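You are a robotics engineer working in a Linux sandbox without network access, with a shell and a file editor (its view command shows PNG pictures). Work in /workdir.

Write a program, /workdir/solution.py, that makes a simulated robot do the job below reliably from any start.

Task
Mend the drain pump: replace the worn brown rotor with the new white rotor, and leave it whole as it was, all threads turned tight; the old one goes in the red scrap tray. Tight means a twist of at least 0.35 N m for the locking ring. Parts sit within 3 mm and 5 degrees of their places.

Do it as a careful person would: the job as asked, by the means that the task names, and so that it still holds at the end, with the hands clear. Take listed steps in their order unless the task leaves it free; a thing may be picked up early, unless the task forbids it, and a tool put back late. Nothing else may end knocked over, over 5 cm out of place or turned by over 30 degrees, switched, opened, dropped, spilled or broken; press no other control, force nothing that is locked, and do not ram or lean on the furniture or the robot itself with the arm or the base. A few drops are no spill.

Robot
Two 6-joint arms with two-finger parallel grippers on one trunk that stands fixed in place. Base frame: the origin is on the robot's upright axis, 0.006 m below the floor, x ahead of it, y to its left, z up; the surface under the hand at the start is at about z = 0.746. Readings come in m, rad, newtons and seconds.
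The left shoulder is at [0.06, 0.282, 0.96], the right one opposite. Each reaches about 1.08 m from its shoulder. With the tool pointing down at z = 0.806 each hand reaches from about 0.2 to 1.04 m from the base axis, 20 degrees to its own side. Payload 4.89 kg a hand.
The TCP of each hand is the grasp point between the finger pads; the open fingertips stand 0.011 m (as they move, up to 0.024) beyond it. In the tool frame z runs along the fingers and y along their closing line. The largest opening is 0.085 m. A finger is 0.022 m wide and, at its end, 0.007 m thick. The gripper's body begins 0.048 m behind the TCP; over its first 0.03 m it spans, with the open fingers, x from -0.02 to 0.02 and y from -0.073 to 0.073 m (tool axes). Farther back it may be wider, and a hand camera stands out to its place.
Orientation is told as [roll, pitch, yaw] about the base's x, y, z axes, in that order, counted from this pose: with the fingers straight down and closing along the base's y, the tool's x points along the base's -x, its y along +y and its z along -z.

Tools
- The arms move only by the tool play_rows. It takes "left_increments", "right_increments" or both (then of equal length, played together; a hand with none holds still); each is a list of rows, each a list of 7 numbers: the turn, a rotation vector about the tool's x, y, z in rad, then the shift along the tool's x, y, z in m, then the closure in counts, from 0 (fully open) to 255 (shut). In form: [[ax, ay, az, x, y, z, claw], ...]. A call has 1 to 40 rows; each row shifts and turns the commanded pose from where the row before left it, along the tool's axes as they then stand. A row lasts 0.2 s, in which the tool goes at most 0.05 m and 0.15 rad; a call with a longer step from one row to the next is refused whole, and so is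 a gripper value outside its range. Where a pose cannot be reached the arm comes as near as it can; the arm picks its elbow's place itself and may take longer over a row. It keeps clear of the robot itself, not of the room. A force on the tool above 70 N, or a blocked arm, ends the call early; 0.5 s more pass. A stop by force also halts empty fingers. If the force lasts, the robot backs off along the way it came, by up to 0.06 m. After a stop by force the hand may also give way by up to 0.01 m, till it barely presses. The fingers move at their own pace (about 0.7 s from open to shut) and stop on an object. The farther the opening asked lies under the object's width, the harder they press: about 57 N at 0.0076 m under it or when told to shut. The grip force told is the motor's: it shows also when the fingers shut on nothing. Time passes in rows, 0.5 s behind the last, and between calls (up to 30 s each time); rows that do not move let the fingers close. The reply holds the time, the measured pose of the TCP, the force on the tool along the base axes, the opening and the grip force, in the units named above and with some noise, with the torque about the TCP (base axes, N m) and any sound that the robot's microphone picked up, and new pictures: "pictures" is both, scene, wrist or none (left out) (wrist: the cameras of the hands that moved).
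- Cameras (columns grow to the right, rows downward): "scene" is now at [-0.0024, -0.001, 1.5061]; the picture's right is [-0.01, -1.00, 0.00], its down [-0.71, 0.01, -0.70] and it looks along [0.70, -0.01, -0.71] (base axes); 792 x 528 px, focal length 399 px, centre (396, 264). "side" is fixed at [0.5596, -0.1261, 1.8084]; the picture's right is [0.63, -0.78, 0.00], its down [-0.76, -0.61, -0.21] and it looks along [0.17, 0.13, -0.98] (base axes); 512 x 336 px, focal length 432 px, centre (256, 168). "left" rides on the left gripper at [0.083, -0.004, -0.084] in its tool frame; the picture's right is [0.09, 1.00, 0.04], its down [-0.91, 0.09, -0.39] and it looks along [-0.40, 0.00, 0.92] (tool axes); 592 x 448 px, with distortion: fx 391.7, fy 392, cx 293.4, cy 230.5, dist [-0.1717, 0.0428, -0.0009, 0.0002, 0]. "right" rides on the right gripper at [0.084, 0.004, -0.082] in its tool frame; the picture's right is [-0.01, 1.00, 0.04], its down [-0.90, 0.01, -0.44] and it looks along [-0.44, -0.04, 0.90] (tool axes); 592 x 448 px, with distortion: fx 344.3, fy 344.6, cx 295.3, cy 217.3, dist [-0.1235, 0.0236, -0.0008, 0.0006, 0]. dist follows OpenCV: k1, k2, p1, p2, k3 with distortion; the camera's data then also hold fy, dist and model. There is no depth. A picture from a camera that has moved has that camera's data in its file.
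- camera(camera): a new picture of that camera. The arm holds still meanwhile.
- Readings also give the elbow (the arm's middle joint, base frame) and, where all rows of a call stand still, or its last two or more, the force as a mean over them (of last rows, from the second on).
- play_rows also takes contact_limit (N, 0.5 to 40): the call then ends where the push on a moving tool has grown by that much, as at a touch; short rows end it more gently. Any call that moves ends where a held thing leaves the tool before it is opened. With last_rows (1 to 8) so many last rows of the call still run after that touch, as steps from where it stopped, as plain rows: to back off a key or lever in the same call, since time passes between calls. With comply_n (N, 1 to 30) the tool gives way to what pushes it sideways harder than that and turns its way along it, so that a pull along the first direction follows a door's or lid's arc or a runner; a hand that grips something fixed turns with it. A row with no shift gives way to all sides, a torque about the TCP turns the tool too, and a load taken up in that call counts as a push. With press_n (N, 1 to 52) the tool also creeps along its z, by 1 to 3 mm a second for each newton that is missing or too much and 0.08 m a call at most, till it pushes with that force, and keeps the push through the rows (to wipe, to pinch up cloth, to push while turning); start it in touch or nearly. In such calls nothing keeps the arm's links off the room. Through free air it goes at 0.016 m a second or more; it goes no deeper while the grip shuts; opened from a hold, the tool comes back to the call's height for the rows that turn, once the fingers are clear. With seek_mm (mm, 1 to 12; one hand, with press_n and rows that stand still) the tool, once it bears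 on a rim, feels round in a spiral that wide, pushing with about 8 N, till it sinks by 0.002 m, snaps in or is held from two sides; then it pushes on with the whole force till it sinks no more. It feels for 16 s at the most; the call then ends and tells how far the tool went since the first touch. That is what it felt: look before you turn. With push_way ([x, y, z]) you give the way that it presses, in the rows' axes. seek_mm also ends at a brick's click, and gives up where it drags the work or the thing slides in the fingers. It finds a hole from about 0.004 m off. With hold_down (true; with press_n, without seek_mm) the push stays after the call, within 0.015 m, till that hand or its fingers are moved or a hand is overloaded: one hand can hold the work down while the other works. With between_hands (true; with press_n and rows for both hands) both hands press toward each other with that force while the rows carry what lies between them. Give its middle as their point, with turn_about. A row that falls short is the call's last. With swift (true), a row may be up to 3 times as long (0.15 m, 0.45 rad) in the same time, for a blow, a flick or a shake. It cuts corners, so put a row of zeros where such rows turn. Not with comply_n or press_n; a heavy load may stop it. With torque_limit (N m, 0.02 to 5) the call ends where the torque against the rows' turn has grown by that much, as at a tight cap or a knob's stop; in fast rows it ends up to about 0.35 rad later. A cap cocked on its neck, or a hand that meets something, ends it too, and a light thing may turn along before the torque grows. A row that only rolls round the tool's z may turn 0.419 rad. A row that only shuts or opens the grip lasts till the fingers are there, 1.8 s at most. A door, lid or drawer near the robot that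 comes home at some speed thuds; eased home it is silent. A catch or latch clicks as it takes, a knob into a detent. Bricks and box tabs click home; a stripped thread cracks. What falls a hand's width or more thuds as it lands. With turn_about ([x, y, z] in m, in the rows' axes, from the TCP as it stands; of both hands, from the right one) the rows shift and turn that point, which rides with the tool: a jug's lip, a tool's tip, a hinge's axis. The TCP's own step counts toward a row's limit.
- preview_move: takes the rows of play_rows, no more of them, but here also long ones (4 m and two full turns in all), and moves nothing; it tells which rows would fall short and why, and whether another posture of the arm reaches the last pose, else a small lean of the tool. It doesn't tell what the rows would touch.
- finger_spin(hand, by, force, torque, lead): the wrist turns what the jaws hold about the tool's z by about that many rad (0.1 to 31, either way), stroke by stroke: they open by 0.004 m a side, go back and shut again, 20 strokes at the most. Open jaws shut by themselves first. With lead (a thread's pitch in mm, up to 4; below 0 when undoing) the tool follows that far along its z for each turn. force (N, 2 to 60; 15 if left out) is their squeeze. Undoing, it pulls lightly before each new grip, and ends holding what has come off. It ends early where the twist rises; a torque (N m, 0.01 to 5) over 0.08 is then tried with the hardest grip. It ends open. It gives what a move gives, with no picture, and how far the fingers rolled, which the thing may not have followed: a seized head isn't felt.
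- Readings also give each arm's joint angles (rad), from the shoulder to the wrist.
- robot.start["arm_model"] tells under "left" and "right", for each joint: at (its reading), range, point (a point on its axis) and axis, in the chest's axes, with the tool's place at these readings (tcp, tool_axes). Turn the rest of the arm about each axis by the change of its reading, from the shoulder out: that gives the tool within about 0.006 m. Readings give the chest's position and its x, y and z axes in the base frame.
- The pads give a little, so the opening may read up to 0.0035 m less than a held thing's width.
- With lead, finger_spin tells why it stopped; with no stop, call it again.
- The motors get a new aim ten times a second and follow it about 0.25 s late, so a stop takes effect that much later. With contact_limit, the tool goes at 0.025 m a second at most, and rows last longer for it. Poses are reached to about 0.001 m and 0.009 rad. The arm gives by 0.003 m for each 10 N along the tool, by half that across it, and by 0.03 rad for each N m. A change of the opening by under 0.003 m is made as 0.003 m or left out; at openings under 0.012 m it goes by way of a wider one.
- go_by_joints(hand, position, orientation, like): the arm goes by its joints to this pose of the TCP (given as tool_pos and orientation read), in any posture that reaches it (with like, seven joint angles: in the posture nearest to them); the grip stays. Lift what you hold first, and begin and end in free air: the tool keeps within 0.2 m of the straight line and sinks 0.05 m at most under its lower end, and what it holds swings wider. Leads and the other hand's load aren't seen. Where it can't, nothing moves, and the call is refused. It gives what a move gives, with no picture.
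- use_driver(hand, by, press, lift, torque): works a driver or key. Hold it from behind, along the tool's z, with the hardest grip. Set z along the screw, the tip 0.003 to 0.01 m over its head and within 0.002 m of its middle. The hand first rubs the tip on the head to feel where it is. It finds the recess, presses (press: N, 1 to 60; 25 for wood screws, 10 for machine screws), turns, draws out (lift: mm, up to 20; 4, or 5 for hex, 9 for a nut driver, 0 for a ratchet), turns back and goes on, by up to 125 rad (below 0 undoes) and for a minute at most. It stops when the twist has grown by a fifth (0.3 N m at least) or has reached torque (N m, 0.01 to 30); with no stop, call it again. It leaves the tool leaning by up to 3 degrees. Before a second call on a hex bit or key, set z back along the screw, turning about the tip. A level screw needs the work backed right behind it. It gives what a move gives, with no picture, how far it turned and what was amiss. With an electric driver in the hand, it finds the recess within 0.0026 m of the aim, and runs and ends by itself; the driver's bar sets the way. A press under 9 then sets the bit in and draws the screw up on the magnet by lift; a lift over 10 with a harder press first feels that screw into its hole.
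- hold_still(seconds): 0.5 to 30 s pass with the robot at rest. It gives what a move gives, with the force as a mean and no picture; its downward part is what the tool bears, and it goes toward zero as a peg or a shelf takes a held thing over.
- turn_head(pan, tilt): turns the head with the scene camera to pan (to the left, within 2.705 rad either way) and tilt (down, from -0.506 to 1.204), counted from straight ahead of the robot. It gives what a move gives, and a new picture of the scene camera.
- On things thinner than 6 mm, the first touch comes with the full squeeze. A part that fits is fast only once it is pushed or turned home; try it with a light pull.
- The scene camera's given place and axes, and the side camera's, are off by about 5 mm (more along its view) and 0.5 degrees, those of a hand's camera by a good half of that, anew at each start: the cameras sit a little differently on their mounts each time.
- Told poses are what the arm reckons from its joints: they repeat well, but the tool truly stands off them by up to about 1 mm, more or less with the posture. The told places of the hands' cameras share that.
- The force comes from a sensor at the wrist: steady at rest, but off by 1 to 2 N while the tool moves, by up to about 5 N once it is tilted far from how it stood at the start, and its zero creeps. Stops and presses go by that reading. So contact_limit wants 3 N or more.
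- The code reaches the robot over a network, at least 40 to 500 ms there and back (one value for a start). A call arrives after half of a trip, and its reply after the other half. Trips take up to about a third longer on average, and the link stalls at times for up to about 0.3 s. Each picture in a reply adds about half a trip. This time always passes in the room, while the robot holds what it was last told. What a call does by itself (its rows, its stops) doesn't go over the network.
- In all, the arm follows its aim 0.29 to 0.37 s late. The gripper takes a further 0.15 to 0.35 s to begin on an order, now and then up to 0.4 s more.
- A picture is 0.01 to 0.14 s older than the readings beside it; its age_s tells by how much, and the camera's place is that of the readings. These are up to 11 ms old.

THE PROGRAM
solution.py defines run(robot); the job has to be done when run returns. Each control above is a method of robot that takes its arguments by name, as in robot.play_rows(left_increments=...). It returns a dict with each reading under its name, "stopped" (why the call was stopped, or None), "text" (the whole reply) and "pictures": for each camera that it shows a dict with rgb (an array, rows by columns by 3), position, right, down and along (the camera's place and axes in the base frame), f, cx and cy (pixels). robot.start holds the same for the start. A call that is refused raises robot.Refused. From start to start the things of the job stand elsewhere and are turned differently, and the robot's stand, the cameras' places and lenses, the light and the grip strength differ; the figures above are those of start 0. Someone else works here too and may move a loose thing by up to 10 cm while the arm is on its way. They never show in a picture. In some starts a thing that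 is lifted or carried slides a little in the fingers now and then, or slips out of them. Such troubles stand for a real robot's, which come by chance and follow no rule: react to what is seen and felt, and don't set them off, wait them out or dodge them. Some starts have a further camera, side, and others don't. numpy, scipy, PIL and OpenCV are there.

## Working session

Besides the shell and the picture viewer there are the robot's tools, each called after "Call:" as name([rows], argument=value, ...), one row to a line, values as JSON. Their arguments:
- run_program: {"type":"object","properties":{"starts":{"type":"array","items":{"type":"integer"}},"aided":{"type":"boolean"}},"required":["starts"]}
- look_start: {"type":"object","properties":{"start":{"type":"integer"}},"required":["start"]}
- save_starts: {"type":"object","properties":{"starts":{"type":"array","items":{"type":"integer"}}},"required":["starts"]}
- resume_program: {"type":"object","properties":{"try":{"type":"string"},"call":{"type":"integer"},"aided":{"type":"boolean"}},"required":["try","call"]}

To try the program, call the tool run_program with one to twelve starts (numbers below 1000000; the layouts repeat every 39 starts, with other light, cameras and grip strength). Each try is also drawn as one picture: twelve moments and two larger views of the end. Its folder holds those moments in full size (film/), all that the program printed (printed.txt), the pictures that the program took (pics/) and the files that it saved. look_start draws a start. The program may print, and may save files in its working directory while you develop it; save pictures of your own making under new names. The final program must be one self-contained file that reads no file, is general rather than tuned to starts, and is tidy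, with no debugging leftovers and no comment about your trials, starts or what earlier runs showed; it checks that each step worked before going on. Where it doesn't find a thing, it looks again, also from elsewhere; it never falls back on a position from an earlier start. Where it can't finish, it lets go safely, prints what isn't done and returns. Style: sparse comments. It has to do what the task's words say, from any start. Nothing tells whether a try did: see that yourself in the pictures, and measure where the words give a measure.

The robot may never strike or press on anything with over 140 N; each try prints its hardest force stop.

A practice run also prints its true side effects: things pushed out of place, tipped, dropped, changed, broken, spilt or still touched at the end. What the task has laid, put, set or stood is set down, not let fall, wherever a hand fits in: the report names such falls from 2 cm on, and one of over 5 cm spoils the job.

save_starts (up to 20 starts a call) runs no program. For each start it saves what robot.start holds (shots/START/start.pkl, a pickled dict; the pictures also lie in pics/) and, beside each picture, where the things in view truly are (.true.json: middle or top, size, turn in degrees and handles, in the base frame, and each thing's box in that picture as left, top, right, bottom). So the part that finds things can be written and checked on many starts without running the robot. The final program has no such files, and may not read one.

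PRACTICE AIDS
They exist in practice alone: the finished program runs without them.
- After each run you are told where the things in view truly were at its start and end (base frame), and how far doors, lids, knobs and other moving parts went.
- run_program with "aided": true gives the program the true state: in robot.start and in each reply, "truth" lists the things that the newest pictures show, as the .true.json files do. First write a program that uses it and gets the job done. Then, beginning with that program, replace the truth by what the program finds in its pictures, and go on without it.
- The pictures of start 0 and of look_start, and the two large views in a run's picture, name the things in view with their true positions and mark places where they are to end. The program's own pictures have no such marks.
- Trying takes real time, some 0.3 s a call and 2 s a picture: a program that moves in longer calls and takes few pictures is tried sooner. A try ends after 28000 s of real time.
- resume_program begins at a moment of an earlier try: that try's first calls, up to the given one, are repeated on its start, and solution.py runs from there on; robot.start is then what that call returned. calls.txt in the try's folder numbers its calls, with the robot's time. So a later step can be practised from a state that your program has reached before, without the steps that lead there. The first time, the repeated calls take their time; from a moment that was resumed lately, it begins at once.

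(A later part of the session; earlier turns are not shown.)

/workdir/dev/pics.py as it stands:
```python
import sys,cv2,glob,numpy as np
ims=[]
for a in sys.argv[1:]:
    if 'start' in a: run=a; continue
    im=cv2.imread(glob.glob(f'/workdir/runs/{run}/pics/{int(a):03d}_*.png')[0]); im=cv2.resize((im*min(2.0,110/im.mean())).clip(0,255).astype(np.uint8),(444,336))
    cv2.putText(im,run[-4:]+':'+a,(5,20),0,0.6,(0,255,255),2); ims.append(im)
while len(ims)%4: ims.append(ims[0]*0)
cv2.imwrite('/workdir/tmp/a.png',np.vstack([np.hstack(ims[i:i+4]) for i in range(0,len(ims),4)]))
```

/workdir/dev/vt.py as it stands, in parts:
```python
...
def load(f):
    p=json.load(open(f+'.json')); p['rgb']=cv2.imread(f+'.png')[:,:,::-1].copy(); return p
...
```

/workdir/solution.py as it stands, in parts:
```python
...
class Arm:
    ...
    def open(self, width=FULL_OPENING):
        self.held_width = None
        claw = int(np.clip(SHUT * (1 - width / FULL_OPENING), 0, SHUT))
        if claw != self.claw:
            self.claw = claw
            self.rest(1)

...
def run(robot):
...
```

Call:
run_program(starts=[3924,3925,3926,3927,3928,3929,3930,3931,3932,3933,3934,3935])

```text
start 3924: the program ran to its end; ended at 559 s after 277 calls; force stops 0; side effects: none; picture: runs/047_start3924/film.png
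truly, at the start (base frame, m): white rotor middle [0.839, -0.315, 0.76], turned -159.0 degrees; pump cover middle [0.84, -0.142, 0.833], turned -48.0 degrees; locking ring middle [0.84, -0.142, 0.818], turned -48.0 degrees; red scrap tray top [0.762, 0.004, 0.747], turned 145.0 degrees; long silver link middle [0.703, 0.254, 0.745], turned 161.0 degrees; red scrap tray middle [0.762, 0.004, 0.756], turned 145.0 degrees; pump motor middle [0.86, -0.137, 0.78], turned -48.0 degrees
truly, at the end (base frame, m): white rotor middle [0.84, -0.142, 0.801], turned -158.0 degrees; pump cover middle [0.84, -0.143, 0.833], turned -50.0 degrees; locking ring middle [0.84, -0.142, 0.818], turned 39.0 degrees; worn brown rotor middle [0.764, 0.001, 0.776], turned -48.0 degrees; red scrap tray top [0.762, 0.004, 0.747], turned 145.0 degrees; pump motor middle [0.86, -0.138, 0.78], turned -49.0 degrees; pump work board middle [0.869, -0.116, 0.748], turned -48.0 degrees; red scrap tray middle [0.762, 0.004, 0.756], turned 145.0 degrees
Done: the new rotor is in, the ring is tight (0.78 N m), the worn rotor is in the tray.

start 3925: the program ran to its end; ended at 567 s after 302 calls; force stops 0; side effects: none; picture: runs/047_start3925/film.png
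truly, at the start (base frame, m): white rotor middle [0.959, -0.193, 0.776], turned -43.0 degrees; pump cover middle [0.812, -0.067, 0.841], turned -48.0 degrees; locking ring middle [0.812, -0.067, 0.825], turned 43.0 degrees; red scrap tray top [0.714, 0.071, 0.75], turned 126.0 degrees; long silver link middle [0.633, 0.246, 0.746], turned 174.0 degrees; red scrap tray middle [0.714, 0.071, 0.759], turned 126.0 degrees; pump motor middle [0.834, -0.062, 0.785], turned -48.0 degrees; pump work board middle [0.843, -0.04, 0.75], turned -48.0 degrees
truly, at the end (base frame, m): white rotor middle [0.813, -0.068, 0.807], turned -43.0 degrees; pump cover middle [0.813, -0.068, 0.841], turned -48.0 degrees; locking ring middle [0.813, -0.067, 0.825], turned -13.0 degrees; worn brown rotor middle [0.716, 0.07, 0.78], turned -46.0 degrees; red scrap tray top [0.714, 0.071, 0.75], turned 126.0 degrees; pump motor middle [0.834, -0.062, 0.785], turned -49.0 degrees; pump work board middle [0.843, -0.04, 0.75], turned -48.0 degrees; red scrap tray middle [0.714, 0.071, 0.759], turned 126.0 degrees
Done: the new rotor is in, the ring is tight (0.73 N m), the worn rotor is in the tray.

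start 3926: the program ran to its end; ended at 554 s after 279 calls; force stops 0; side effects: none; picture: runs/047_start3926/film.png
truly, at the start (base frame, m): white rotor middle [0.949, -0.217, 0.789], turned 99.0 degrees; pump cover middle [0.832, -0.039, 0.851], turned -51.0 degrees; locking ring middle [0.832, -0.039, 0.837], turned -125.0 degrees; red scrap tray top [0.74, 0.098, 0.764], turned -44.0 degrees; long silver link middle [0.627, 0.33, 0.761], turned 150.0 degrees; red scrap tray middle [0.74, 0.098, 0.772], turned -44.0 degrees; pump motor middle [0.853, -0.035, 0.798], turned -51.0 degrees
truly, at the end (base frame, m): white rotor middle [0.833, -0.039, 0.818], turned 96.0 degrees; pump cover middle [0.834, -0.039, 0.851], turned -50.0 degrees; locking ring middle [0.833, -0.039, 0.835], turned -99.0 degrees; worn brown rotor middle [0.74, 0.096, 0.792], turned -50.0 degrees; red scrap tray top [0.741, 0.098, 0.764], turned -44.0 degrees; pump motor middle [0.854, -0.035, 0.798], turned -51.0 degrees; pump work board middle [0.864, -0.014, 0.764], turned -51.0 degrees; red scrap tray middle [0.741, 0.098, 0.772], turned -44.0 degrees; long silver link middle [0.627, 0.33, 0.761], turned 150.0 degrees
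Done: the new rotor is in, the ring is tight (0.70 N m), the worn rotor is in the tray.

start 3927: the program ran to its end; ended at 667 s after 332 calls; force stops 0; side effects: none; picture: runs/047_start3927/film.png
truly, at the start (base frame, m): white rotor middle [0.887, -0.158, 0.787], turned -95.0 degrees; pump cover middle [0.814, -0.058, 0.849], turned -35.0 degrees; locking ring middle [0.814, -0.058, 0.834], turned -35.0 degrees; worn brown rotor middle [0.814, -0.058, 0.817], turned -35.0 degrees; red scrap tray top [0.702, 0.045, 0.763], turned 145.0 degrees; red scrap tray middle [0.702, 0.045, 0.772], turned 145.0 degrees; long silver link middle [0.641, 0.363, 0.76], turned -142.0 degrees; pump motor middle [0.833, -0.048, 0.796], turned -35.0 degrees; pump work board middle [0.836, -0.026, 0.763], turned -35.0 degrees
truly, at the end (base frame, m): white rotor middle [0.814, -0.058, 0.817], turned -97.0 degrees; pump cover middle [0.814, -0.058, 0.849], turned -45.0 degrees; locking ring middle [0.814, -0.058, 0.834], turned -85.0 degrees; worn brown rotor middle [0.704, 0.047, 0.791], turned -35.0 degrees; red scrap tray top [0.702, 0.045, 0.763], turned 145.0 degrees; pump motor middle [0.833, -0.049, 0.796], turned -36.0 degrees; pump work board middle [0.836, -0.026, 0.763], turned -35.0 degrees; red scrap tray middle [0.702, 0.045, 0.772], turned 145.0 degrees; long silver link middle [0.641, 0.363, 0.76], turned -142.0 degrees
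While trying to put back the cover: the cover is no longer where it was.
Done: the new rotor is in, the ring is tight (0.67 N m), the worn rotor is in the tray.

start 3928: the program ran to its end; ended at 592 s after 294 calls; force stops 0; side effects: none; picture: runs/047_start3928/film.png
truly, at the start (base frame, m): white rotor middle [0.929, -0.169, 0.779], turned 112.0 degrees; pump cover middle [0.786, -0.002, 0.847], turned -43.0 degrees; locking ring middle [0.786, -0.002, 0.83], turned -43.0 degrees; red scrap tray top [0.662, 0.119, 0.753], turned 120.0 degrees; red scrap tray middle [0.662, 0.119, 0.762], turned 120.0 degrees; pump motor middle [0.808, 0.005, 0.789], turned -43.0 degrees; long silver link middle [0.535, 0.406, 0.748], turned -87.0 degrees; pump work board middle [0.816, 0.029, 0.753], turned -43.0 degrees; drain pump leaflet middle [1.041, 0.186, 0.868], turned -35.0 degrees
truly, at the end (base frame, m): white rotor middle [0.787, -0.002, 0.811], turned 113.0 degrees; pump cover middle [0.787, -0.003, 0.847], turned -46.0 degrees; locking ring middle [0.787, -0.002, 0.83], turned 104.0 degrees; worn brown rotor middle [0.664, 0.118, 0.784], turned -43.0 degrees; red scrap tray top [0.663, 0.119, 0.753], turned 120.0 degrees; pump motor middle [0.809, 0.005, 0.789], turned -44.0 degrees; pump work board middle [0.816, 0.029, 0.753], turned -43.0 degrees; red scrap tray middle [0.663, 0.119, 0.762], turned 120.0 degrees; long silver link middle [0.535, 0.406, 0.748], turned -87.0 degrees
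Done: the new rotor is in, the ring is tight (0.83 N m), the worn rotor is in the tray.

start 3929: the program ran to its end; ended at 657 s after 321 calls; force stops 0; side effects: none; picture: runs/047_start3929/film.png
truly, at the start (base frame, m): white rotor middle [0.594, -0.18, 0.769], turned -95.0 degrees; pump cover middle [0.627, 0.046, 0.839], turned -70.0 degrees; locking ring middle [0.627, 0.046, 0.826], turned 141.0 degrees; red scrap tray top [0.604, 0.178, 0.758], turned -36.0 degrees; red scrap tray middle [0.604, 0.178, 0.767], turned -36.0 degrees; long silver link middle [0.688, 0.413, 0.755], turned -130.0 degrees; pump motor middle [0.647, 0.043, 0.789], turned -70.0 degrees; pump work board middle [0.662, 0.058, 0.757], turned -70.0 degrees
truly, at the end (base frame, m): white rotor middle [0.628, 0.046, 0.809], turned -142.0 degrees; pump cover middle [0.629, 0.046, 0.839], turned -71.0 degrees; locking ring middle [0.628, 0.046, 0.825], turned 49.0 degrees; worn brown rotor middle [0.606, 0.182, 0.785], turned -70.0 degrees; red scrap tray top [0.605, 0.178, 0.758], turned -36.0 degrees; pump motor middle [0.648, 0.043, 0.789], turned -71.0 degrees; pump work board middle [0.663, 0.059, 0.757], turned -70.0 degrees; red scrap tray middle [0.605, 0.178, 0.767], turned -36.0 degrees
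While trying to put in the new rotor: the new rotor is no longer where it was.
Done: the new rotor is in, the ring is tight (0.58 N m), the worn rotor is in the tray.

start 3930: the program ran to its end; ended at 565 s after 309 calls; force stops 0; side effects: none; picture: runs/047_start3930/film.png
truly, at the start (base frame, m): white rotor middle [0.899, -0.094, 0.781], turned -16.0 degrees; pump cover middle [0.793, 0.019, 0.84], turned -49.0 degrees; locking ring middle [0.793, 0.019, 0.826], turned -49.0 degrees; red scrap tray top [0.697, 0.144, 0.758], turned 139.0 degrees; red scrap tray middle [0.697, 0.144, 0.768], turned 139.0 degrees; long silver link middle [0.573, 0.403, 0.755], turned -119.0 degrees
truly, at the end (base frame, m): white rotor middle [0.793, 0.02, 0.809], turned -17.0 degrees; pump cover middle [0.793, 0.02, 0.84], turned -48.0 degrees; locking ring middle [0.793, 0.02, 0.826], turned -94.0 degrees; worn brown rotor middle [0.7, 0.143, 0.785], turned -48.0 degrees; red scrap tray top [0.698, 0.144, 0.758], turned 139.0 degrees; pump motor middle [0.813, 0.024, 0.79], turned -49.0 degrees; pump work board middle [0.821, 0.044, 0.758], turned -49.0 degrees; red scrap tray middle [0.698, 0.144, 0.768], turned 139.0 degrees; long silver link middle [0.573, 0.403, 0.755], turned -119.0 degrees
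Done: the new rotor is in, the ring is tight (0.78 N m), the worn rotor is in the tray.

start 3931: the program ran to its end; ended at 566 s after 279 calls; force stops 0; side effects: none; picture: runs/047_start3931/film.png
truly, at the start (base frame, m): white rotor middle [0.908, -0.245, 0.786], turned -17.0 degrees; pump cover middle [0.826, -0.087, 0.852], turned -49.0 degrees; locking ring middle [0.826, -0.087, 0.837], turned -118.0 degrees; worn brown rotor middle [0.826, -0.087, 0.817], turned -49.0 degrees; red scrap tray top [0.743, 0.068, 0.76], turned -58.0 degrees; long silver link middle [0.663, 0.317, 0.754], turned -159.0 degrees; red scrap tray middle [0.743, 0.068, 0.769], turned -58.0 degrees
truly, at the end (base frame, m): white rotor middle [0.827, -0.086, 0.817], turned -18.0 degrees; pump cover middle [0.827, -0.087, 0.852], turned -51.0 degrees; locking ring middle [0.827, -0.086, 0.835], turned -58.0 degrees; worn brown rotor middle [0.748, 0.07, 0.79], turned -49.0 degrees; red scrap tray top [0.744, 0.068, 0.76], turned -58.0 degrees; pump motor middle [0.849, -0.082, 0.795], turned -50.0 degrees; pump work board middle [0.858, -0.059, 0.76], turned -49.0 degrees; red scrap tray middle [0.744, 0.068, 0.769], turned -58.0 degrees
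Done: the new rotor is in, the ring is tight (0.79 N m), the worn rotor is in the tray.

start 3932: the program ran to its end; ended at 588 s after 280 calls; force stops 0; side effects: none; picture: runs/047_start3932/film.png
truly, at the start (base frame, m): white rotor middle [0.839, -0.157, 0.757], turned 115.0 degrees; pump cover middle [0.783, 0.074, 0.848], turned -43.0 degrees; locking ring middle [0.783, 0.074, 0.832], turned 32.0 degrees; red scrap tray top [0.676, 0.183, 0.757], turned 136.0 degrees; red scrap tray middle [0.676, 0.183, 0.765], turned 136.0 degrees; long silver link middle [0.512, 0.411, 0.754], turned -133.0 degrees; pump motor middle [0.804, 0.081, 0.792], turned -43.0 degrees; pump work board middle [0.811, 0.104, 0.757], turned -43.0 degrees
truly, at the end (base frame, m): white rotor middle [0.783, 0.075, 0.814], turned 152.0 degrees; pump cover middle [0.783, 0.075, 0.848], turned -44.0 degrees; locking ring middle [0.783, 0.074, 0.832], turned -169.0 degrees; worn brown rotor middle [0.678, 0.185, 0.787], turned -47.0 degrees; red scrap tray top [0.676, 0.184, 0.757], turned 136.0 degrees; pump motor middle [0.804, 0.081, 0.792], turned -44.0 degrees; pump work board middle [0.811, 0.104, 0.757], turned -43.0 degrees; red scrap tray middle [0.676, 0.184, 0.765], turned 136.0 degrees; long silver link middle [0.512, 0.411, 0.754], turned -133.0 degrees
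Done: the new rotor is in, the ring is tight (0.71 N m), the worn rotor is in the tray.

start 3933: the program ran to its end; ended at 589 s after 301 calls; force stops 0; side effects: none; picture: runs/047_start3933/film.png
truly, at the start (base frame, m): white rotor middle [0.891, -0.266, 0.772], turned 66.0 degrees; pump cover middle [0.85, -0.089, 0.851], turned -44.0 degrees; locking ring middle [0.85, -0.089, 0.835], turned -44.0 degrees; red scrap tray top [0.726, 0.028, 0.757], turned 115.0 degrees; long silver link middle [0.583, 0.315, 0.754], turned -151.0 degrees; red scrap tray middle [0.726, 0.028, 0.766], turned 115.0 degrees
truly, at the end (base frame, m): white rotor middle [0.85, -0.089, 0.816], turned 64.0 degrees; pump cover middle [0.85, -0.088, 0.851], turned -46.0 degrees; locking ring middle [0.85, -0.089, 0.835], turned 119.0 degrees; worn brown rotor middle [0.73, 0.028, 0.788], turned -44.0 degrees; red scrap tray top [0.726, 0.029, 0.757], turned 115.0 degrees; pump motor middle [0.872, -0.082, 0.794], turned -45.0 degrees; pump work board middle [0.88, -0.058, 0.758], turned -44.0 degrees; red scrap tray middle [0.726, 0.029, 0.766], turned 115.0 degrees; long silver link middle [0.583, 0.315, 0.754], turned -151.0 degrees
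Done: the new rotor is in, the ring is tight (1.24 N m), the worn rotor is in the tray.

start 3934: the program ran to its end; ended at 579 s after 269 calls; force stops 0; side effects: none; picture: runs/047_start3934/film.png
truly, at the start (base frame, m): white rotor middle [0.827, -0.273, 0.791], turned -171.0 degrees; pump cover middle [0.751, -0.109, 0.854], turned -51.0 degrees; locking ring middle [0.751, -0.109, 0.838], turned -51.0 degrees; worn brown rotor middle [0.751, -0.109, 0.821], turned -51.0 degrees; red scrap tray top [0.661, 0.022, 0.766], turned 142.0 degrees; red scrap tray middle [0.661, 0.022, 0.775], turned 142.0 degrees; long silver link middle [0.636, 0.246, 0.762], turned -164.0 degrees; pump motor middle [0.772, -0.105, 0.8], turned -51.0 degrees; pump work board middle [0.782, -0.084, 0.766], turned -51.0 degrees
truly, at the end (base frame, m): white rotor middle [0.75, -0.108, 0.821], turned -175.0 degrees; pump cover middle [0.75, -0.107, 0.853], turned -52.0 degrees; locking ring middle [0.751, -0.108, 0.838], turned 12.0 degrees; worn brown rotor middle [0.692, 0.03, 0.795], turned -53.0 degrees; red scrap tray top [0.66, 0.022, 0.766], turned 142.0 degrees; pump motor middle [0.772, -0.104, 0.8], turned -52.0 degrees; pump work board middle [0.782, -0.083, 0.766], turned -51.0 degrees; red scrap tray middle [0.66, 0.022, 0.775], turned 142.0 degrees
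Done: the new rotor is in, the ring is tight (0.70 N m), the worn rotor is in the tray.

start 3935: the program ran to its end; ended at 631 s after 282 calls; force stops 0; side effects: none; picture: runs/047_start3935/film.png
truly, at the start (base frame, m): white rotor middle [0.875, -0.125, 0.782], turned 112.0 degrees; pump cover middle [0.78, 0.024, 0.845], turned -41.0 degrees; locking ring middle [0.78, 0.024, 0.83], turned 86.0 degrees; red scrap tray top [0.669, 0.151, 0.756], turned 149.0 degrees; long silver link middle [0.569, 0.441, 0.751], turned 171.0 degrees; drain pump leaflet middle [0.922, 0.311, 0.873], turned -39.0 degrees; red scrap tray middle [0.669, 0.151, 0.765], turned 149.0 degrees
truly, at the end (base frame, m): white rotor middle [0.78, 0.024, 0.812], turned 120.0 degrees; pump cover middle [0.78, 0.024, 0.845], turned -42.0 degrees; locking ring middle [0.78, 0.024, 0.83], turned 123.0 degrees; worn brown rotor middle [0.675, 0.152, 0.786], turned -43.0 degrees; red scrap tray top [0.67, 0.151, 0.756], turned 149.0 degrees; pump motor middle [0.801, 0.032, 0.791], turned -42.0 degrees; pump work board middle [0.807, 0.055, 0.756], turned -41.0 degrees; red scrap tray middle [0.67, 0.151, 0.765], turned 149.0 degrees; long silver link middle [0.569, 0.441, 0.751], turned 171.0 degrees
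Done: the new rotor is in, the ring is tight (0.73 N m), the worn rotor is in the tray.
```

View /workdir/runs/047_start3934/film.png

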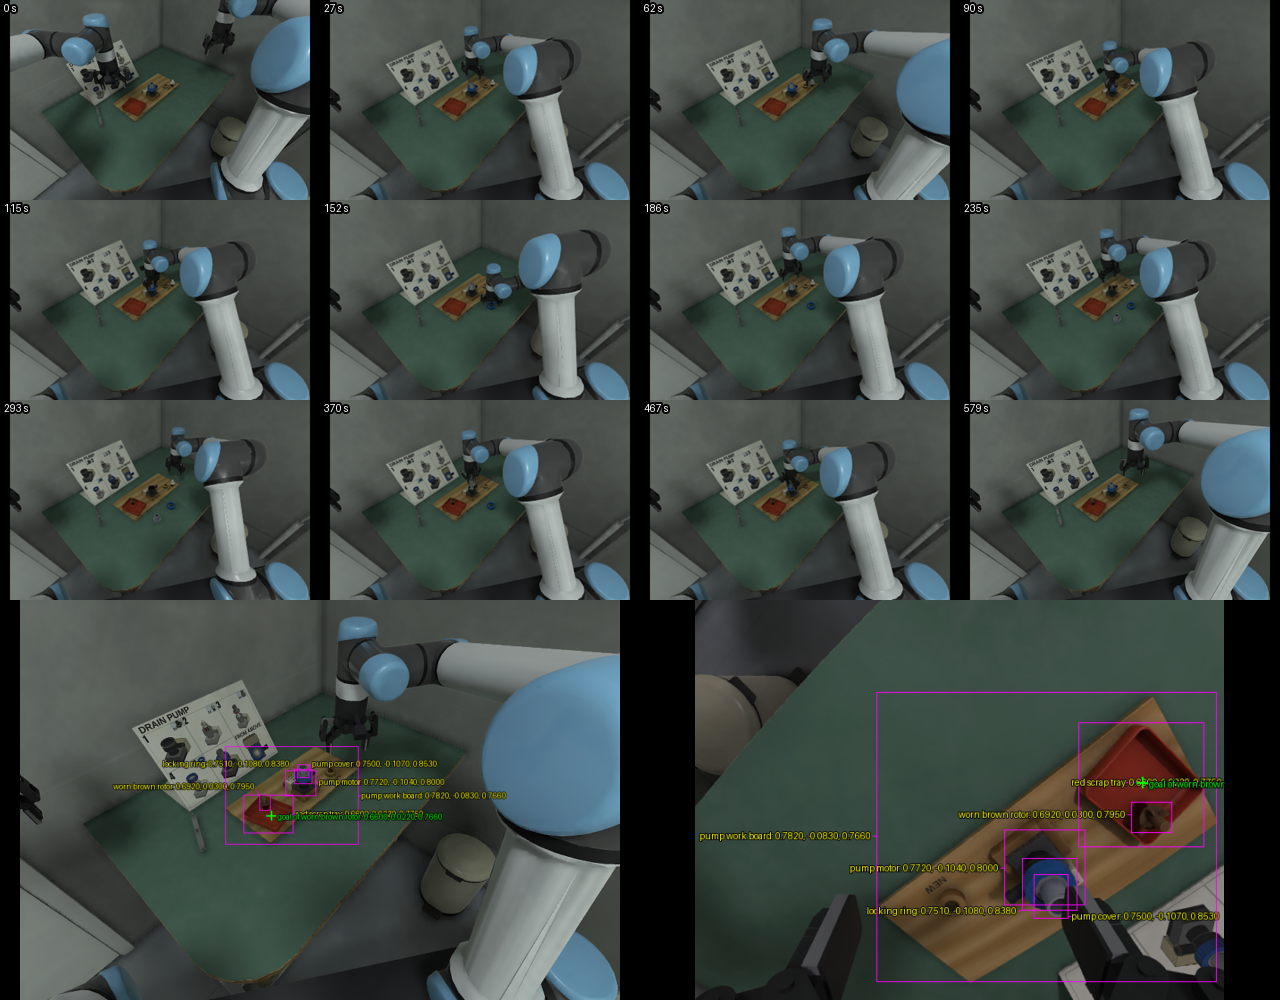

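Call:
run_program(starts=[3936,3937,3938,3939,3940,3941,3942,3943,3944,3945,3949,3952])

```text
start 3936: the program ran to its end; ended at 654 s after 354 calls; force stops 0; side effects: none; picture: runs/048_start3936/film.png
truly, at the start (base frame, m): white rotor middle [0.647, -0.655, 0.792], turned 39.0 degrees; pump cover middle [0.592, -0.462, 0.857], turned -87.0 degrees; locking ring middle [0.592, -0.462, 0.841], turned -33.0 degrees; worn brown rotor middle [0.592, -0.462, 0.823], turned -87.0 degrees; red scrap tray top [0.613, -0.281, 0.766], turned 92.0 degrees; pump motor middle [0.612, -0.472, 0.801], turned -87.0 degrees; pump work board middle [0.633, -0.46, 0.766], turned -87.0 degrees; long silver link middle [0.639, -0.004, 0.762], turned 137.0 degrees; red scrap tray middle [0.613, -0.281, 0.776], turned 92.0 degrees
truly, at the end (base frame, m): white rotor middle [0.592, -0.463, 0.823], turned 33.0 degrees; pump cover middle [0.592, -0.463, 0.857], turned -82.0 degrees; locking ring middle [0.592, -0.462, 0.841], turned 42.0 degrees; worn brown rotor middle [0.598, -0.289, 0.783], turned -77.0 degrees; red scrap tray top [0.614, -0.281, 0.766], turned 92.0 degrees; pump motor middle [0.612, -0.472, 0.801], turned -88.0 degrees; pump work board middle [0.634, -0.46, 0.766], turned -87.0 degrees; red scrap tray middle [0.614, -0.281, 0.776], turned 92.0 degrees
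While trying to put in the new rotor: the part slipped out of the fingers.
Done: the new rotor is in, the ring is tight (1.02 N m), the worn rotor is in the tray.

start 3937: the program ran to its end; ended at 554 s after 304 calls; force stops 0; side effects: none; picture: runs/048_start3937/film.png
truly, at the start (base frame, m): white rotor middle [0.842, -0.154, 0.783], turned 154.0 degrees; pump cover middle [0.778, -0.016, 0.845], turned -48.0 degrees; locking ring middle [0.778, -0.016, 0.831], turned 123.0 degrees; red scrap tray top [0.685, 0.12, 0.759], turned -51.0 degrees; long silver link middle [0.608, 0.386, 0.754], turned -94.0 degrees; red scrap tray middle [0.685, 0.12, 0.768], turned -51.0 degrees
truly, at the end (base frame, m): white rotor middle [0.78, -0.015, 0.812], turned 155.0 degrees; pump cover middle [0.779, -0.015, 0.845], turned -49.0 degrees; locking ring middle [0.779, -0.015, 0.83], turned 100.0 degrees; worn brown rotor middle [0.685, 0.121, 0.787], turned -48.0 degrees; red scrap tray top [0.686, 0.121, 0.759], turned -51.0 degrees; pump motor middle [0.8, -0.01, 0.792], turned -49.0 degrees; pump work board middle [0.809, 0.011, 0.758], turned -49.0 degrees; red scrap tray middle [0.686, 0.121, 0.768], turned -51.0 degrees; long silver link middle [0.608, 0.386, 0.754], turned -94.0 degrees
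Done: the new rotor is in, the ring is tight (0.79 N m), the worn rotor is in the tray.

start 3938: the program ran to its end; ended at 575 s after 286 calls; force stops 0; side effects: none; picture: runs/048_start3938/film.png
truly, at the start (base frame, m): white rotor middle [0.856, -0.228, 0.785], turned 9.0 degrees; pump cover middle [0.784, -0.096, 0.849], turned -44.0 degrees; locking ring middle [0.784, -0.096, 0.834], turned -44.0 degrees; worn brown rotor middle [0.784, -0.096, 0.816], turned -44.0 degrees; red scrap tray top [0.669, 0.017, 0.76], turned 136.0 degrees; red scrap tray middle [0.669, 0.017, 0.769], turned 136.0 degrees; long silver link middle [0.63, 0.275, 0.755], turned 167.0 degrees; pump motor middle [0.805, -0.089, 0.794], turned -44.0 degrees; pump work board middle [0.812, -0.066, 0.759], turned -44.0 degrees
truly, at the end (base frame, m): white rotor middle [0.785, -0.096, 0.816], turned 8.0 degrees; pump cover middle [0.784, -0.095, 0.849], turned -47.0 degrees; locking ring middle [0.784, -0.096, 0.834], turned -112.0 degrees; worn brown rotor middle [0.67, 0.016, 0.789], turned -43.0 degrees; red scrap tray top [0.67, 0.017, 0.76], turned 135.0 degrees; pump motor middle [0.806, -0.089, 0.794], turned -45.0 degrees; pump work board middle [0.813, -0.066, 0.759], turned -44.0 degrees; red scrap tray middle [0.67, 0.017, 0.769], turned 135.0 degrees
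Done: the new rotor is in, the ring is tight (0.82 N m), the worn rotor is in the tray.

start 3939: the program ran to its end; ended at 562 s after 277 calls; force stops 0; side effects: none; picture: runs/048_start3939/film.png
truly, at the start (base frame, m): white rotor middle [0.845, -0.194, 0.791], turned 3.0 degrees; pump cover middle [0.759, -0.041, 0.858], turned -44.0 degrees; locking ring middle [0.759, -0.041, 0.842], turned -44.0 degrees; red scrap tray top [0.64, 0.094, 0.763], turned 127.0 degrees; long silver link middle [0.543, 0.294, 0.759], turned -148.0 degrees; red scrap tray middle [0.64, 0.094, 0.772], turned 127.0 degrees; pump motor middle [0.781, -0.034, 0.8], turned -44.0 degrees; pump work board middle [0.789, -0.01, 0.764], turned -44.0 degrees
truly, at the end (base frame, m): white rotor middle [0.759, -0.042, 0.823], turned 2.0 degrees; pump cover middle [0.76, -0.041, 0.858], turned -46.0 degrees; locking ring middle [0.76, -0.041, 0.842], turned 154.0 degrees; worn brown rotor middle [0.639, 0.094, 0.794], turned -43.0 degrees; red scrap tray top [0.641, 0.094, 0.763], turned 127.0 degrees; pump motor middle [0.782, -0.034, 0.8], turned -44.0 degrees; pump work board middle [0.79, -0.01, 0.764], turned -44.0 degrees; red scrap tray middle [0.641, 0.094, 0.772], turned 127.0 degrees; long silver link middle [0.543, 0.294, 0.759], turned -148.0 degrees
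Done: the new rotor is in, the ring is tight (0.75 N m), the worn rotor is in the tray.

start 3940: the program ran to its end; ended at 715 s after 351 calls; force stops 0; side effects: none; picture: runs/048_start3940/film.png
truly, at the start (base frame, m): white rotor middle [0.908, -0.215, 0.771], turned 59.0 degrees; pump cover middle [0.849, -0.019, 0.846], turned -49.0 degrees; locking ring middle [0.849, -0.019, 0.83], turned -49.0 degrees; red scrap tray top [0.762, 0.123, 0.758], turned 130.0 degrees; long silver link middle [0.69, 0.329, 0.755], turned -127.0 degrees; red scrap tray middle [0.762, 0.123, 0.766], turned 130.0 degrees; pump motor middle [0.87, -0.014, 0.792], turned -49.0 degrees
truly, at the end (base frame, m): white rotor middle [0.85, -0.018, 0.813], turned 59.0 degrees; pump cover middle [0.85, -0.017, 0.846], turned -55.0 degrees; locking ring middle [0.85, -0.018, 0.83], turned -23.0 degrees; worn brown rotor middle [0.763, 0.12, 0.787], turned -48.0 degrees; red scrap tray top [0.764, 0.124, 0.758], turned 130.0 degrees; pump motor middle [0.871, -0.014, 0.792], turned -50.0 degrees; pump work board middle [0.881, 0.008, 0.758], turned -50.0 degrees; red scrap tray middle [0.764, 0.124, 0.766], turned 130.0 degrees; brown carton back bottom flap middle [0.63, -0.114, 0.603], turned to 0.0 degrees (shut 90.0, open 0.0)
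truly, parts that move: brown carton back bottom flap turns from 90 (shut) to 0 (open) degrees: 0 at the start, 0 to 0 on the way, 0 at the end
While trying to put in the new rotor: the part slipped out of the fingers.
Done: the new rotor is in, the ring is tight (0.68 N m), the worn rotor is in the tray.

start 3941: the program ran to its end; ended at 592 s after 306 calls; force stops 0; side effects: none; picture: runs/048_start3941/film.png
truly, at the start (base frame, m): white rotor middle [0.909, -0.195, 0.783], turned 157.0 degrees; pump cover middle [0.81, -0.025, 0.843], turned -52.0 degrees; locking ring middle [0.81, -0.025, 0.828], turned -52.0 degrees; red scrap tray top [0.746, 0.112, 0.76], turned -71.0 degrees; long silver link middle [0.614, 0.452, 0.756], turned -121.0 degrees; red scrap tray middle [0.746, 0.112, 0.77], turned -71.0 degrees; pump motor middle [0.83, -0.021, 0.792], turned -52.0 degrees
truly, at the end (base frame, m): white rotor middle [0.81, -0.024, 0.812], turned 151.0 degrees; pump cover middle [0.811, -0.025, 0.843], turned -51.0 degrees; locking ring middle [0.81, -0.024, 0.828], turned 116.0 degrees; worn brown rotor middle [0.747, 0.11, 0.788], turned -52.0 degrees; red scrap tray top [0.747, 0.113, 0.76], turned -71.0 degrees; pump motor middle [0.831, -0.021, 0.792], turned -53.0 degrees; pump work board middle [0.84, -0.001, 0.76], turned -52.0 degrees; red scrap tray middle [0.747, 0.113, 0.77], turned -71.0 degrees; long silver link middle [0.614, 0.452, 0.756], turned -121.0 degrees
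Done: the new rotor is in, the ring is tight (0.76 N m), the worn rotor is in the tray.

start 3942: the program ran to its end; ended at 589 s after 284 calls; force stops 0; side effects: none; picture: runs/048_start3942/film.png
truly, at the start (base frame, m): white rotor middle [0.905, -0.15, 0.775], turned -173.0 degrees; pump cover middle [0.796, -0.021, 0.84], turned -41.0 degrees; locking ring middle [0.796, -0.021, 0.825], turned -173.0 degrees; red scrap tray top [0.678, 0.081, 0.749], turned -40.0 degrees; long silver link middle [0.571, 0.31, 0.745], turned -88.0 degrees; red scrap tray middle [0.678, 0.081, 0.758], turned -40.0 degrees; pump motor middle [0.817, -0.014, 0.784], turned -41.0 degrees; pump work board middle [0.823, 0.01, 0.749], turned -41.0 degrees
truly, at the end (base frame, m): white rotor middle [0.797, -0.021, 0.806], turned -173.0 degrees; pump cover middle [0.797, -0.02, 0.839], turned -44.0 degrees; locking ring middle [0.797, -0.021, 0.824], turned -17.0 degrees; worn brown rotor middle [0.679, 0.081, 0.779], turned -41.0 degrees; red scrap tray top [0.679, 0.082, 0.749], turned -41.0 degrees; pump motor middle [0.818, -0.014, 0.784], turned -42.0 degrees; pump work board middle [0.824, 0.01, 0.749], turned -41.0 degrees; red scrap tray middle [0.679, 0.082, 0.758], turned -41.0 degrees; long silver link middle [0.571, 0.31, 0.745], turned -88.0 degrees
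Done: the new rotor is in, the ring is tight (0.72 N m), the worn rotor is in the tray.

start 3943: the program ran to its end; ended at 603 s after 290 calls; force stops 0; side effects: none; picture: runs/048_start3943/film.png
truly, at the start (base frame, m): white rotor middle [0.907, -0.257, 0.789], turned 156.0 degrees; pump cover middle [0.824, -0.107, 0.855], turned -47.0 degrees; locking ring middle [0.824, -0.107, 0.841], turned -139.0 degrees; red scrap tray top [0.732, 0.05, 0.763], turned -39.0 degrees; long silver link middle [0.587, 0.228, 0.758], turned -173.0 degrees; red scrap tray middle [0.732, 0.05, 0.773], turned -39.0 degrees; pump motor middle [0.846, -0.102, 0.799], turned -47.0 degrees; pump work board middle [0.854, -0.079, 0.763], turned -47.0 degrees
truly, at the end (base frame, m): white rotor middle [0.824, -0.107, 0.821], turned 154.0 degrees; pump cover middle [0.824, -0.106, 0.855], turned -50.0 degrees; locking ring middle [0.824, -0.107, 0.839], turned 175.0 degrees; worn brown rotor middle [0.737, 0.055, 0.793], turned -47.0 degrees; red scrap tray top [0.733, 0.05, 0.763], turned -39.0 degrees; pump motor middle [0.846, -0.102, 0.799], turned -48.0 degrees; pump work board middle [0.855, -0.079, 0.763], turned -47.0 degrees; red scrap tray middle [0.733, 0.05, 0.773], turned -39.0 degrees
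Done: the new rotor is in, the ring is tight (0.70 N m), the worn rotor is in the tray.

start 3944: the program ran to its end; ended at 599 s after 302 calls; force stops 0; side effects: none; picture: runs/048_start3944/film.png
truly, at the start (base frame, m): white rotor middle [0.818, -0.277, 0.776], turned 17.0 degrees; pump cover middle [0.771, -0.126, 0.844], turned -50.0 degrees; locking ring middle [0.771, -0.126, 0.827], turned -50.0 degrees; worn brown rotor middle [0.771, -0.126, 0.808], turned -50.0 degrees; red scrap tray top [0.676, 0.028, 0.749], turned 123.0 degrees; red scrap tray middle [0.676, 0.028, 0.759], turned 123.0 degrees; pump motor middle [0.793, -0.121, 0.786], turned -50.0 degrees; long silver link middle [0.567, 0.322, 0.745], turned -150.0 degrees; drain pump leaflet middle [0.961, 0.106, 0.865], turned -46.0 degrees; pump work board middle [0.803, -0.098, 0.749], turned -50.0 degrees
truly, at the end (base frame, m): white rotor middle [0.771, -0.126, 0.808], turned 16.0 degrees; pump cover middle [0.771, -0.126, 0.844], turned -54.0 degrees; locking ring middle [0.771, -0.126, 0.827], turned -168.0 degrees; worn brown rotor middle [0.677, 0.027, 0.781], turned -50.0 degrees; red scrap tray top [0.677, 0.029, 0.749], turned 123.0 degrees; pump motor middle [0.794, -0.122, 0.786], turned -51.0 degrees; pump work board middle [0.804, -0.098, 0.749], turned -50.0 degrees; red scrap tray middle [0.677, 0.029, 0.759], turned 123.0 degrees; long silver link middle [0.567, 0.322, 0.745], turned -150.0 degrees
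Done: the new rotor is in, the ring is tight (0.78 N m), the worn rotor is in the tray.

start 3945: the program ran to its end; ended at 573 s after 286 calls; force stops 0; side effects: none; picture: runs/048_start3945/film.png
truly, at the start (base frame, m): white rotor middle [0.857, -0.11, 0.777], turned 92.0 degrees; pump cover middle [0.814, 0.043, 0.845], turned -47.0 degrees; locking ring middle [0.814, 0.043, 0.829], turned 80.0 degrees; worn brown rotor middle [0.814, 0.043, 0.809], turned -47.0 degrees; red scrap tray top [0.697, 0.17, 0.75], turned 132.0 degrees; red scrap tray middle [0.697, 0.17, 0.759], turned 132.0 degrees; long silver link middle [0.59, 0.476, 0.745], turned -124.0 degrees; pump motor middle [0.836, 0.049, 0.786], turned -47.0 degrees
truly, at the end (base frame, m): white rotor middle [0.814, 0.043, 0.809], turned 94.0 degrees; pump cover middle [0.815, 0.042, 0.844], turned -47.0 degrees; locking ring middle [0.815, 0.043, 0.828], turned 25.0 degrees; worn brown rotor middle [0.697, 0.172, 0.781], turned -44.0 degrees; red scrap tray top [0.697, 0.169, 0.75], turned 132.0 degrees; pump motor middle [0.837, 0.048, 0.786], turned -47.0 degrees; pump work board middle [0.846, 0.072, 0.75], turned -47.0 degrees; red scrap tray middle [0.697, 0.169, 0.759], turned 132.0 degrees
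Done: the new rotor is in, the ring is tight (0.72 N m), the worn rotor is in the tray.

start 3949: the program ran to its end; ended at 650 s after 303 calls; force stops 0; side effects: none; picture: runs/048_start3949/film.png
truly, at the start (base frame, m): white rotor middle [0.738, -0.285, 0.776], turned -155.0 degrees; pump cover middle [0.729, -0.12, 0.835], turned -67.0 degrees; locking ring middle [0.729, -0.12, 0.821], turned 43.0 degrees; worn brown rotor middle [0.729, -0.12, 0.804], turned -67.0 degrees; red scrap tray top [0.682, 0.011, 0.752], turned -64.0 degrees; red scrap tray middle [0.682, 0.011, 0.761], turned -64.0 degrees; long silver link middle [0.55, 0.249, 0.749], turned -97.0 degrees; pump motor middle [0.75, -0.122, 0.784], turned -67.0 degrees; pump work board middle [0.764, -0.105, 0.752], turned -67.0 degrees; drain pump leaflet middle [0.959, 0.111, 0.87], turned -59.0 degrees
truly, at the end (base frame, m): white rotor middle [0.73, -0.119, 0.804], turned -160.0 degrees; pump cover middle [0.73, -0.12, 0.835], turned -75.0 degrees; locking ring middle [0.731, -0.119, 0.821], turned 141.0 degrees; worn brown rotor middle [0.688, 0.012, 0.78], turned -66.0 degrees; red scrap tray top [0.683, 0.011, 0.752], turned -64.0 degrees; pump motor middle [0.751, -0.122, 0.784], turned -68.0 degrees; pump work board middle [0.765, -0.105, 0.752], turned -67.0 degrees; red scrap tray middle [0.683, 0.011, 0.761], turned -64.0 degrees; long silver link middle [0.55, 0.249, 0.749], turned -97.0 degrees
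While trying to put in the new rotor: the part slipped out of the fingers.
Done: the new rotor is in, the ring is tight (0.74 N m), the worn rotor is in the tray.

start 3952: the program ran to its end; ended at 566 s after 307 calls; force stops 0; side effects: none; picture: runs/048_start3952/film.png
truly, at the start (base frame, m): white rotor middle [0.986, -0.158, 0.775], turned -96.0 degrees; pump cover middle [0.843, -0.046, 0.839], turned -41.0 degrees; locking ring middle [0.843, -0.046, 0.823], turned -41.0 degrees; red scrap tray top [0.731, 0.067, 0.749], turned 134.0 degrees; long silver link middle [0.559, 0.272, 0.744], turned -113.0 degrees; red scrap tray middle [0.731, 0.067, 0.758], turned 134.0 degrees; pump motor middle [0.863, -0.038, 0.784], turned -41.0 degrees
truly, at the end (base frame, m): white rotor middle [0.843, -0.045, 0.805], turned -96.0 degrees; pump cover middle [0.844, -0.044, 0.839], turned -43.0 degrees; locking ring middle [0.843, -0.045, 0.823], turned -83.0 degrees; worn brown rotor middle [0.729, 0.068, 0.779], turned -41.0 degrees; red scrap tray top [0.731, 0.067, 0.749], turned 134.0 degrees; pump motor middle [0.864, -0.037, 0.784], turned -42.0 degrees; pump work board middle [0.87, -0.014, 0.749], turned -41.0 degrees; red scrap tray middle [0.731, 0.067, 0.758], turned 134.0 degrees; long silver link middle [0.559, 0.272, 0.744], turned -113.0 degrees
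Done: the new rotor is in, the ring is tight (0.62 N m), the worn rotor is in the tray.
```

```bash
cd /workdir && cmp solution.py runs/048_start3936/solution.py && cmp solution.py runs/047_start3924/solution.py && echo "solution.py is the file that was run" && cp solution.py tmp/solution_048.py; python3 - <<'EOF'
import json,glob,numpy as np,subprocess
tray=np.array([0.613,-0.281,0.79]); keep=[]
for f in sorted(glob.glob('/workdir/runs/048_start3936/pics/*_right.json')):
    j=json.load(open(f)); d=tray-np.array(j['position']); c=d@np.array(j['along'])/np.linalg.norm(d)
    n=int(f.split('/')[-1][:3])
    if c>0.85 and n>90: keep.append(n)
print(keep)
subprocess.run(['python3','dev/pics.py','048_start3936',*map(str,keep[:9]+keep[-3:])])
EOF
```

```text
solution.py is the file that was run
[132, 148, 150, 151, 153, 161, 164, 166, 394, 397, 399]
```

View /workdir/tmp/a.png

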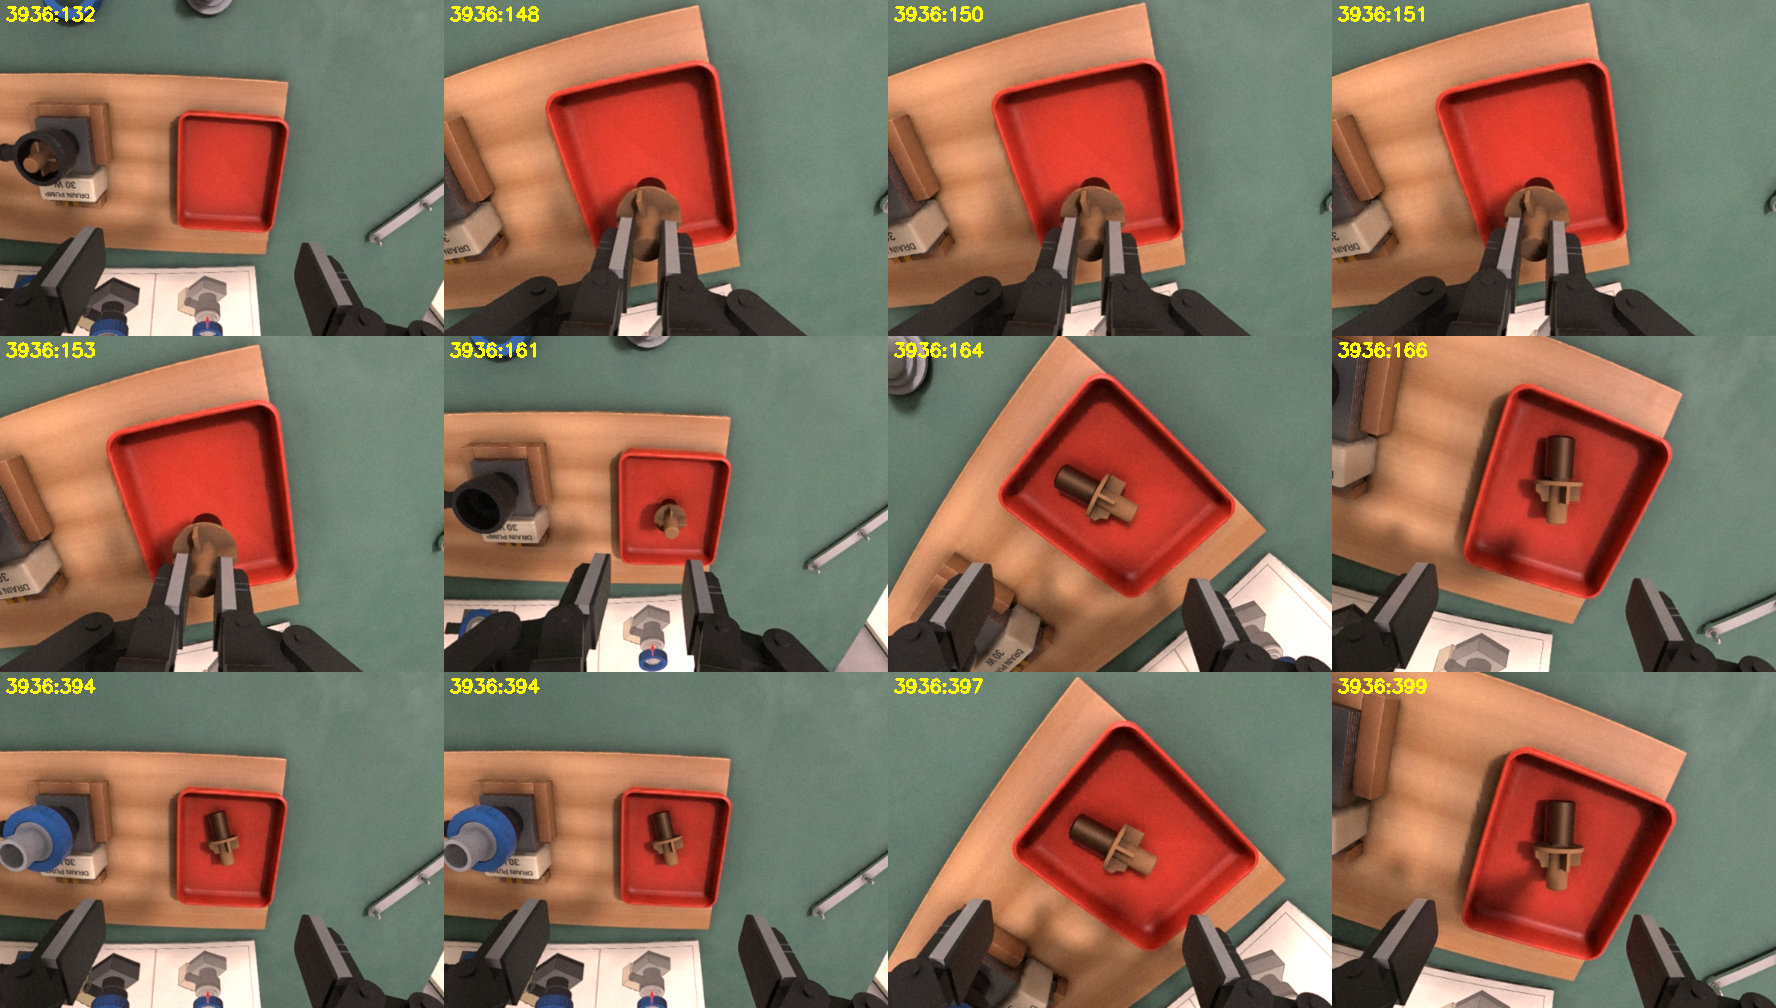

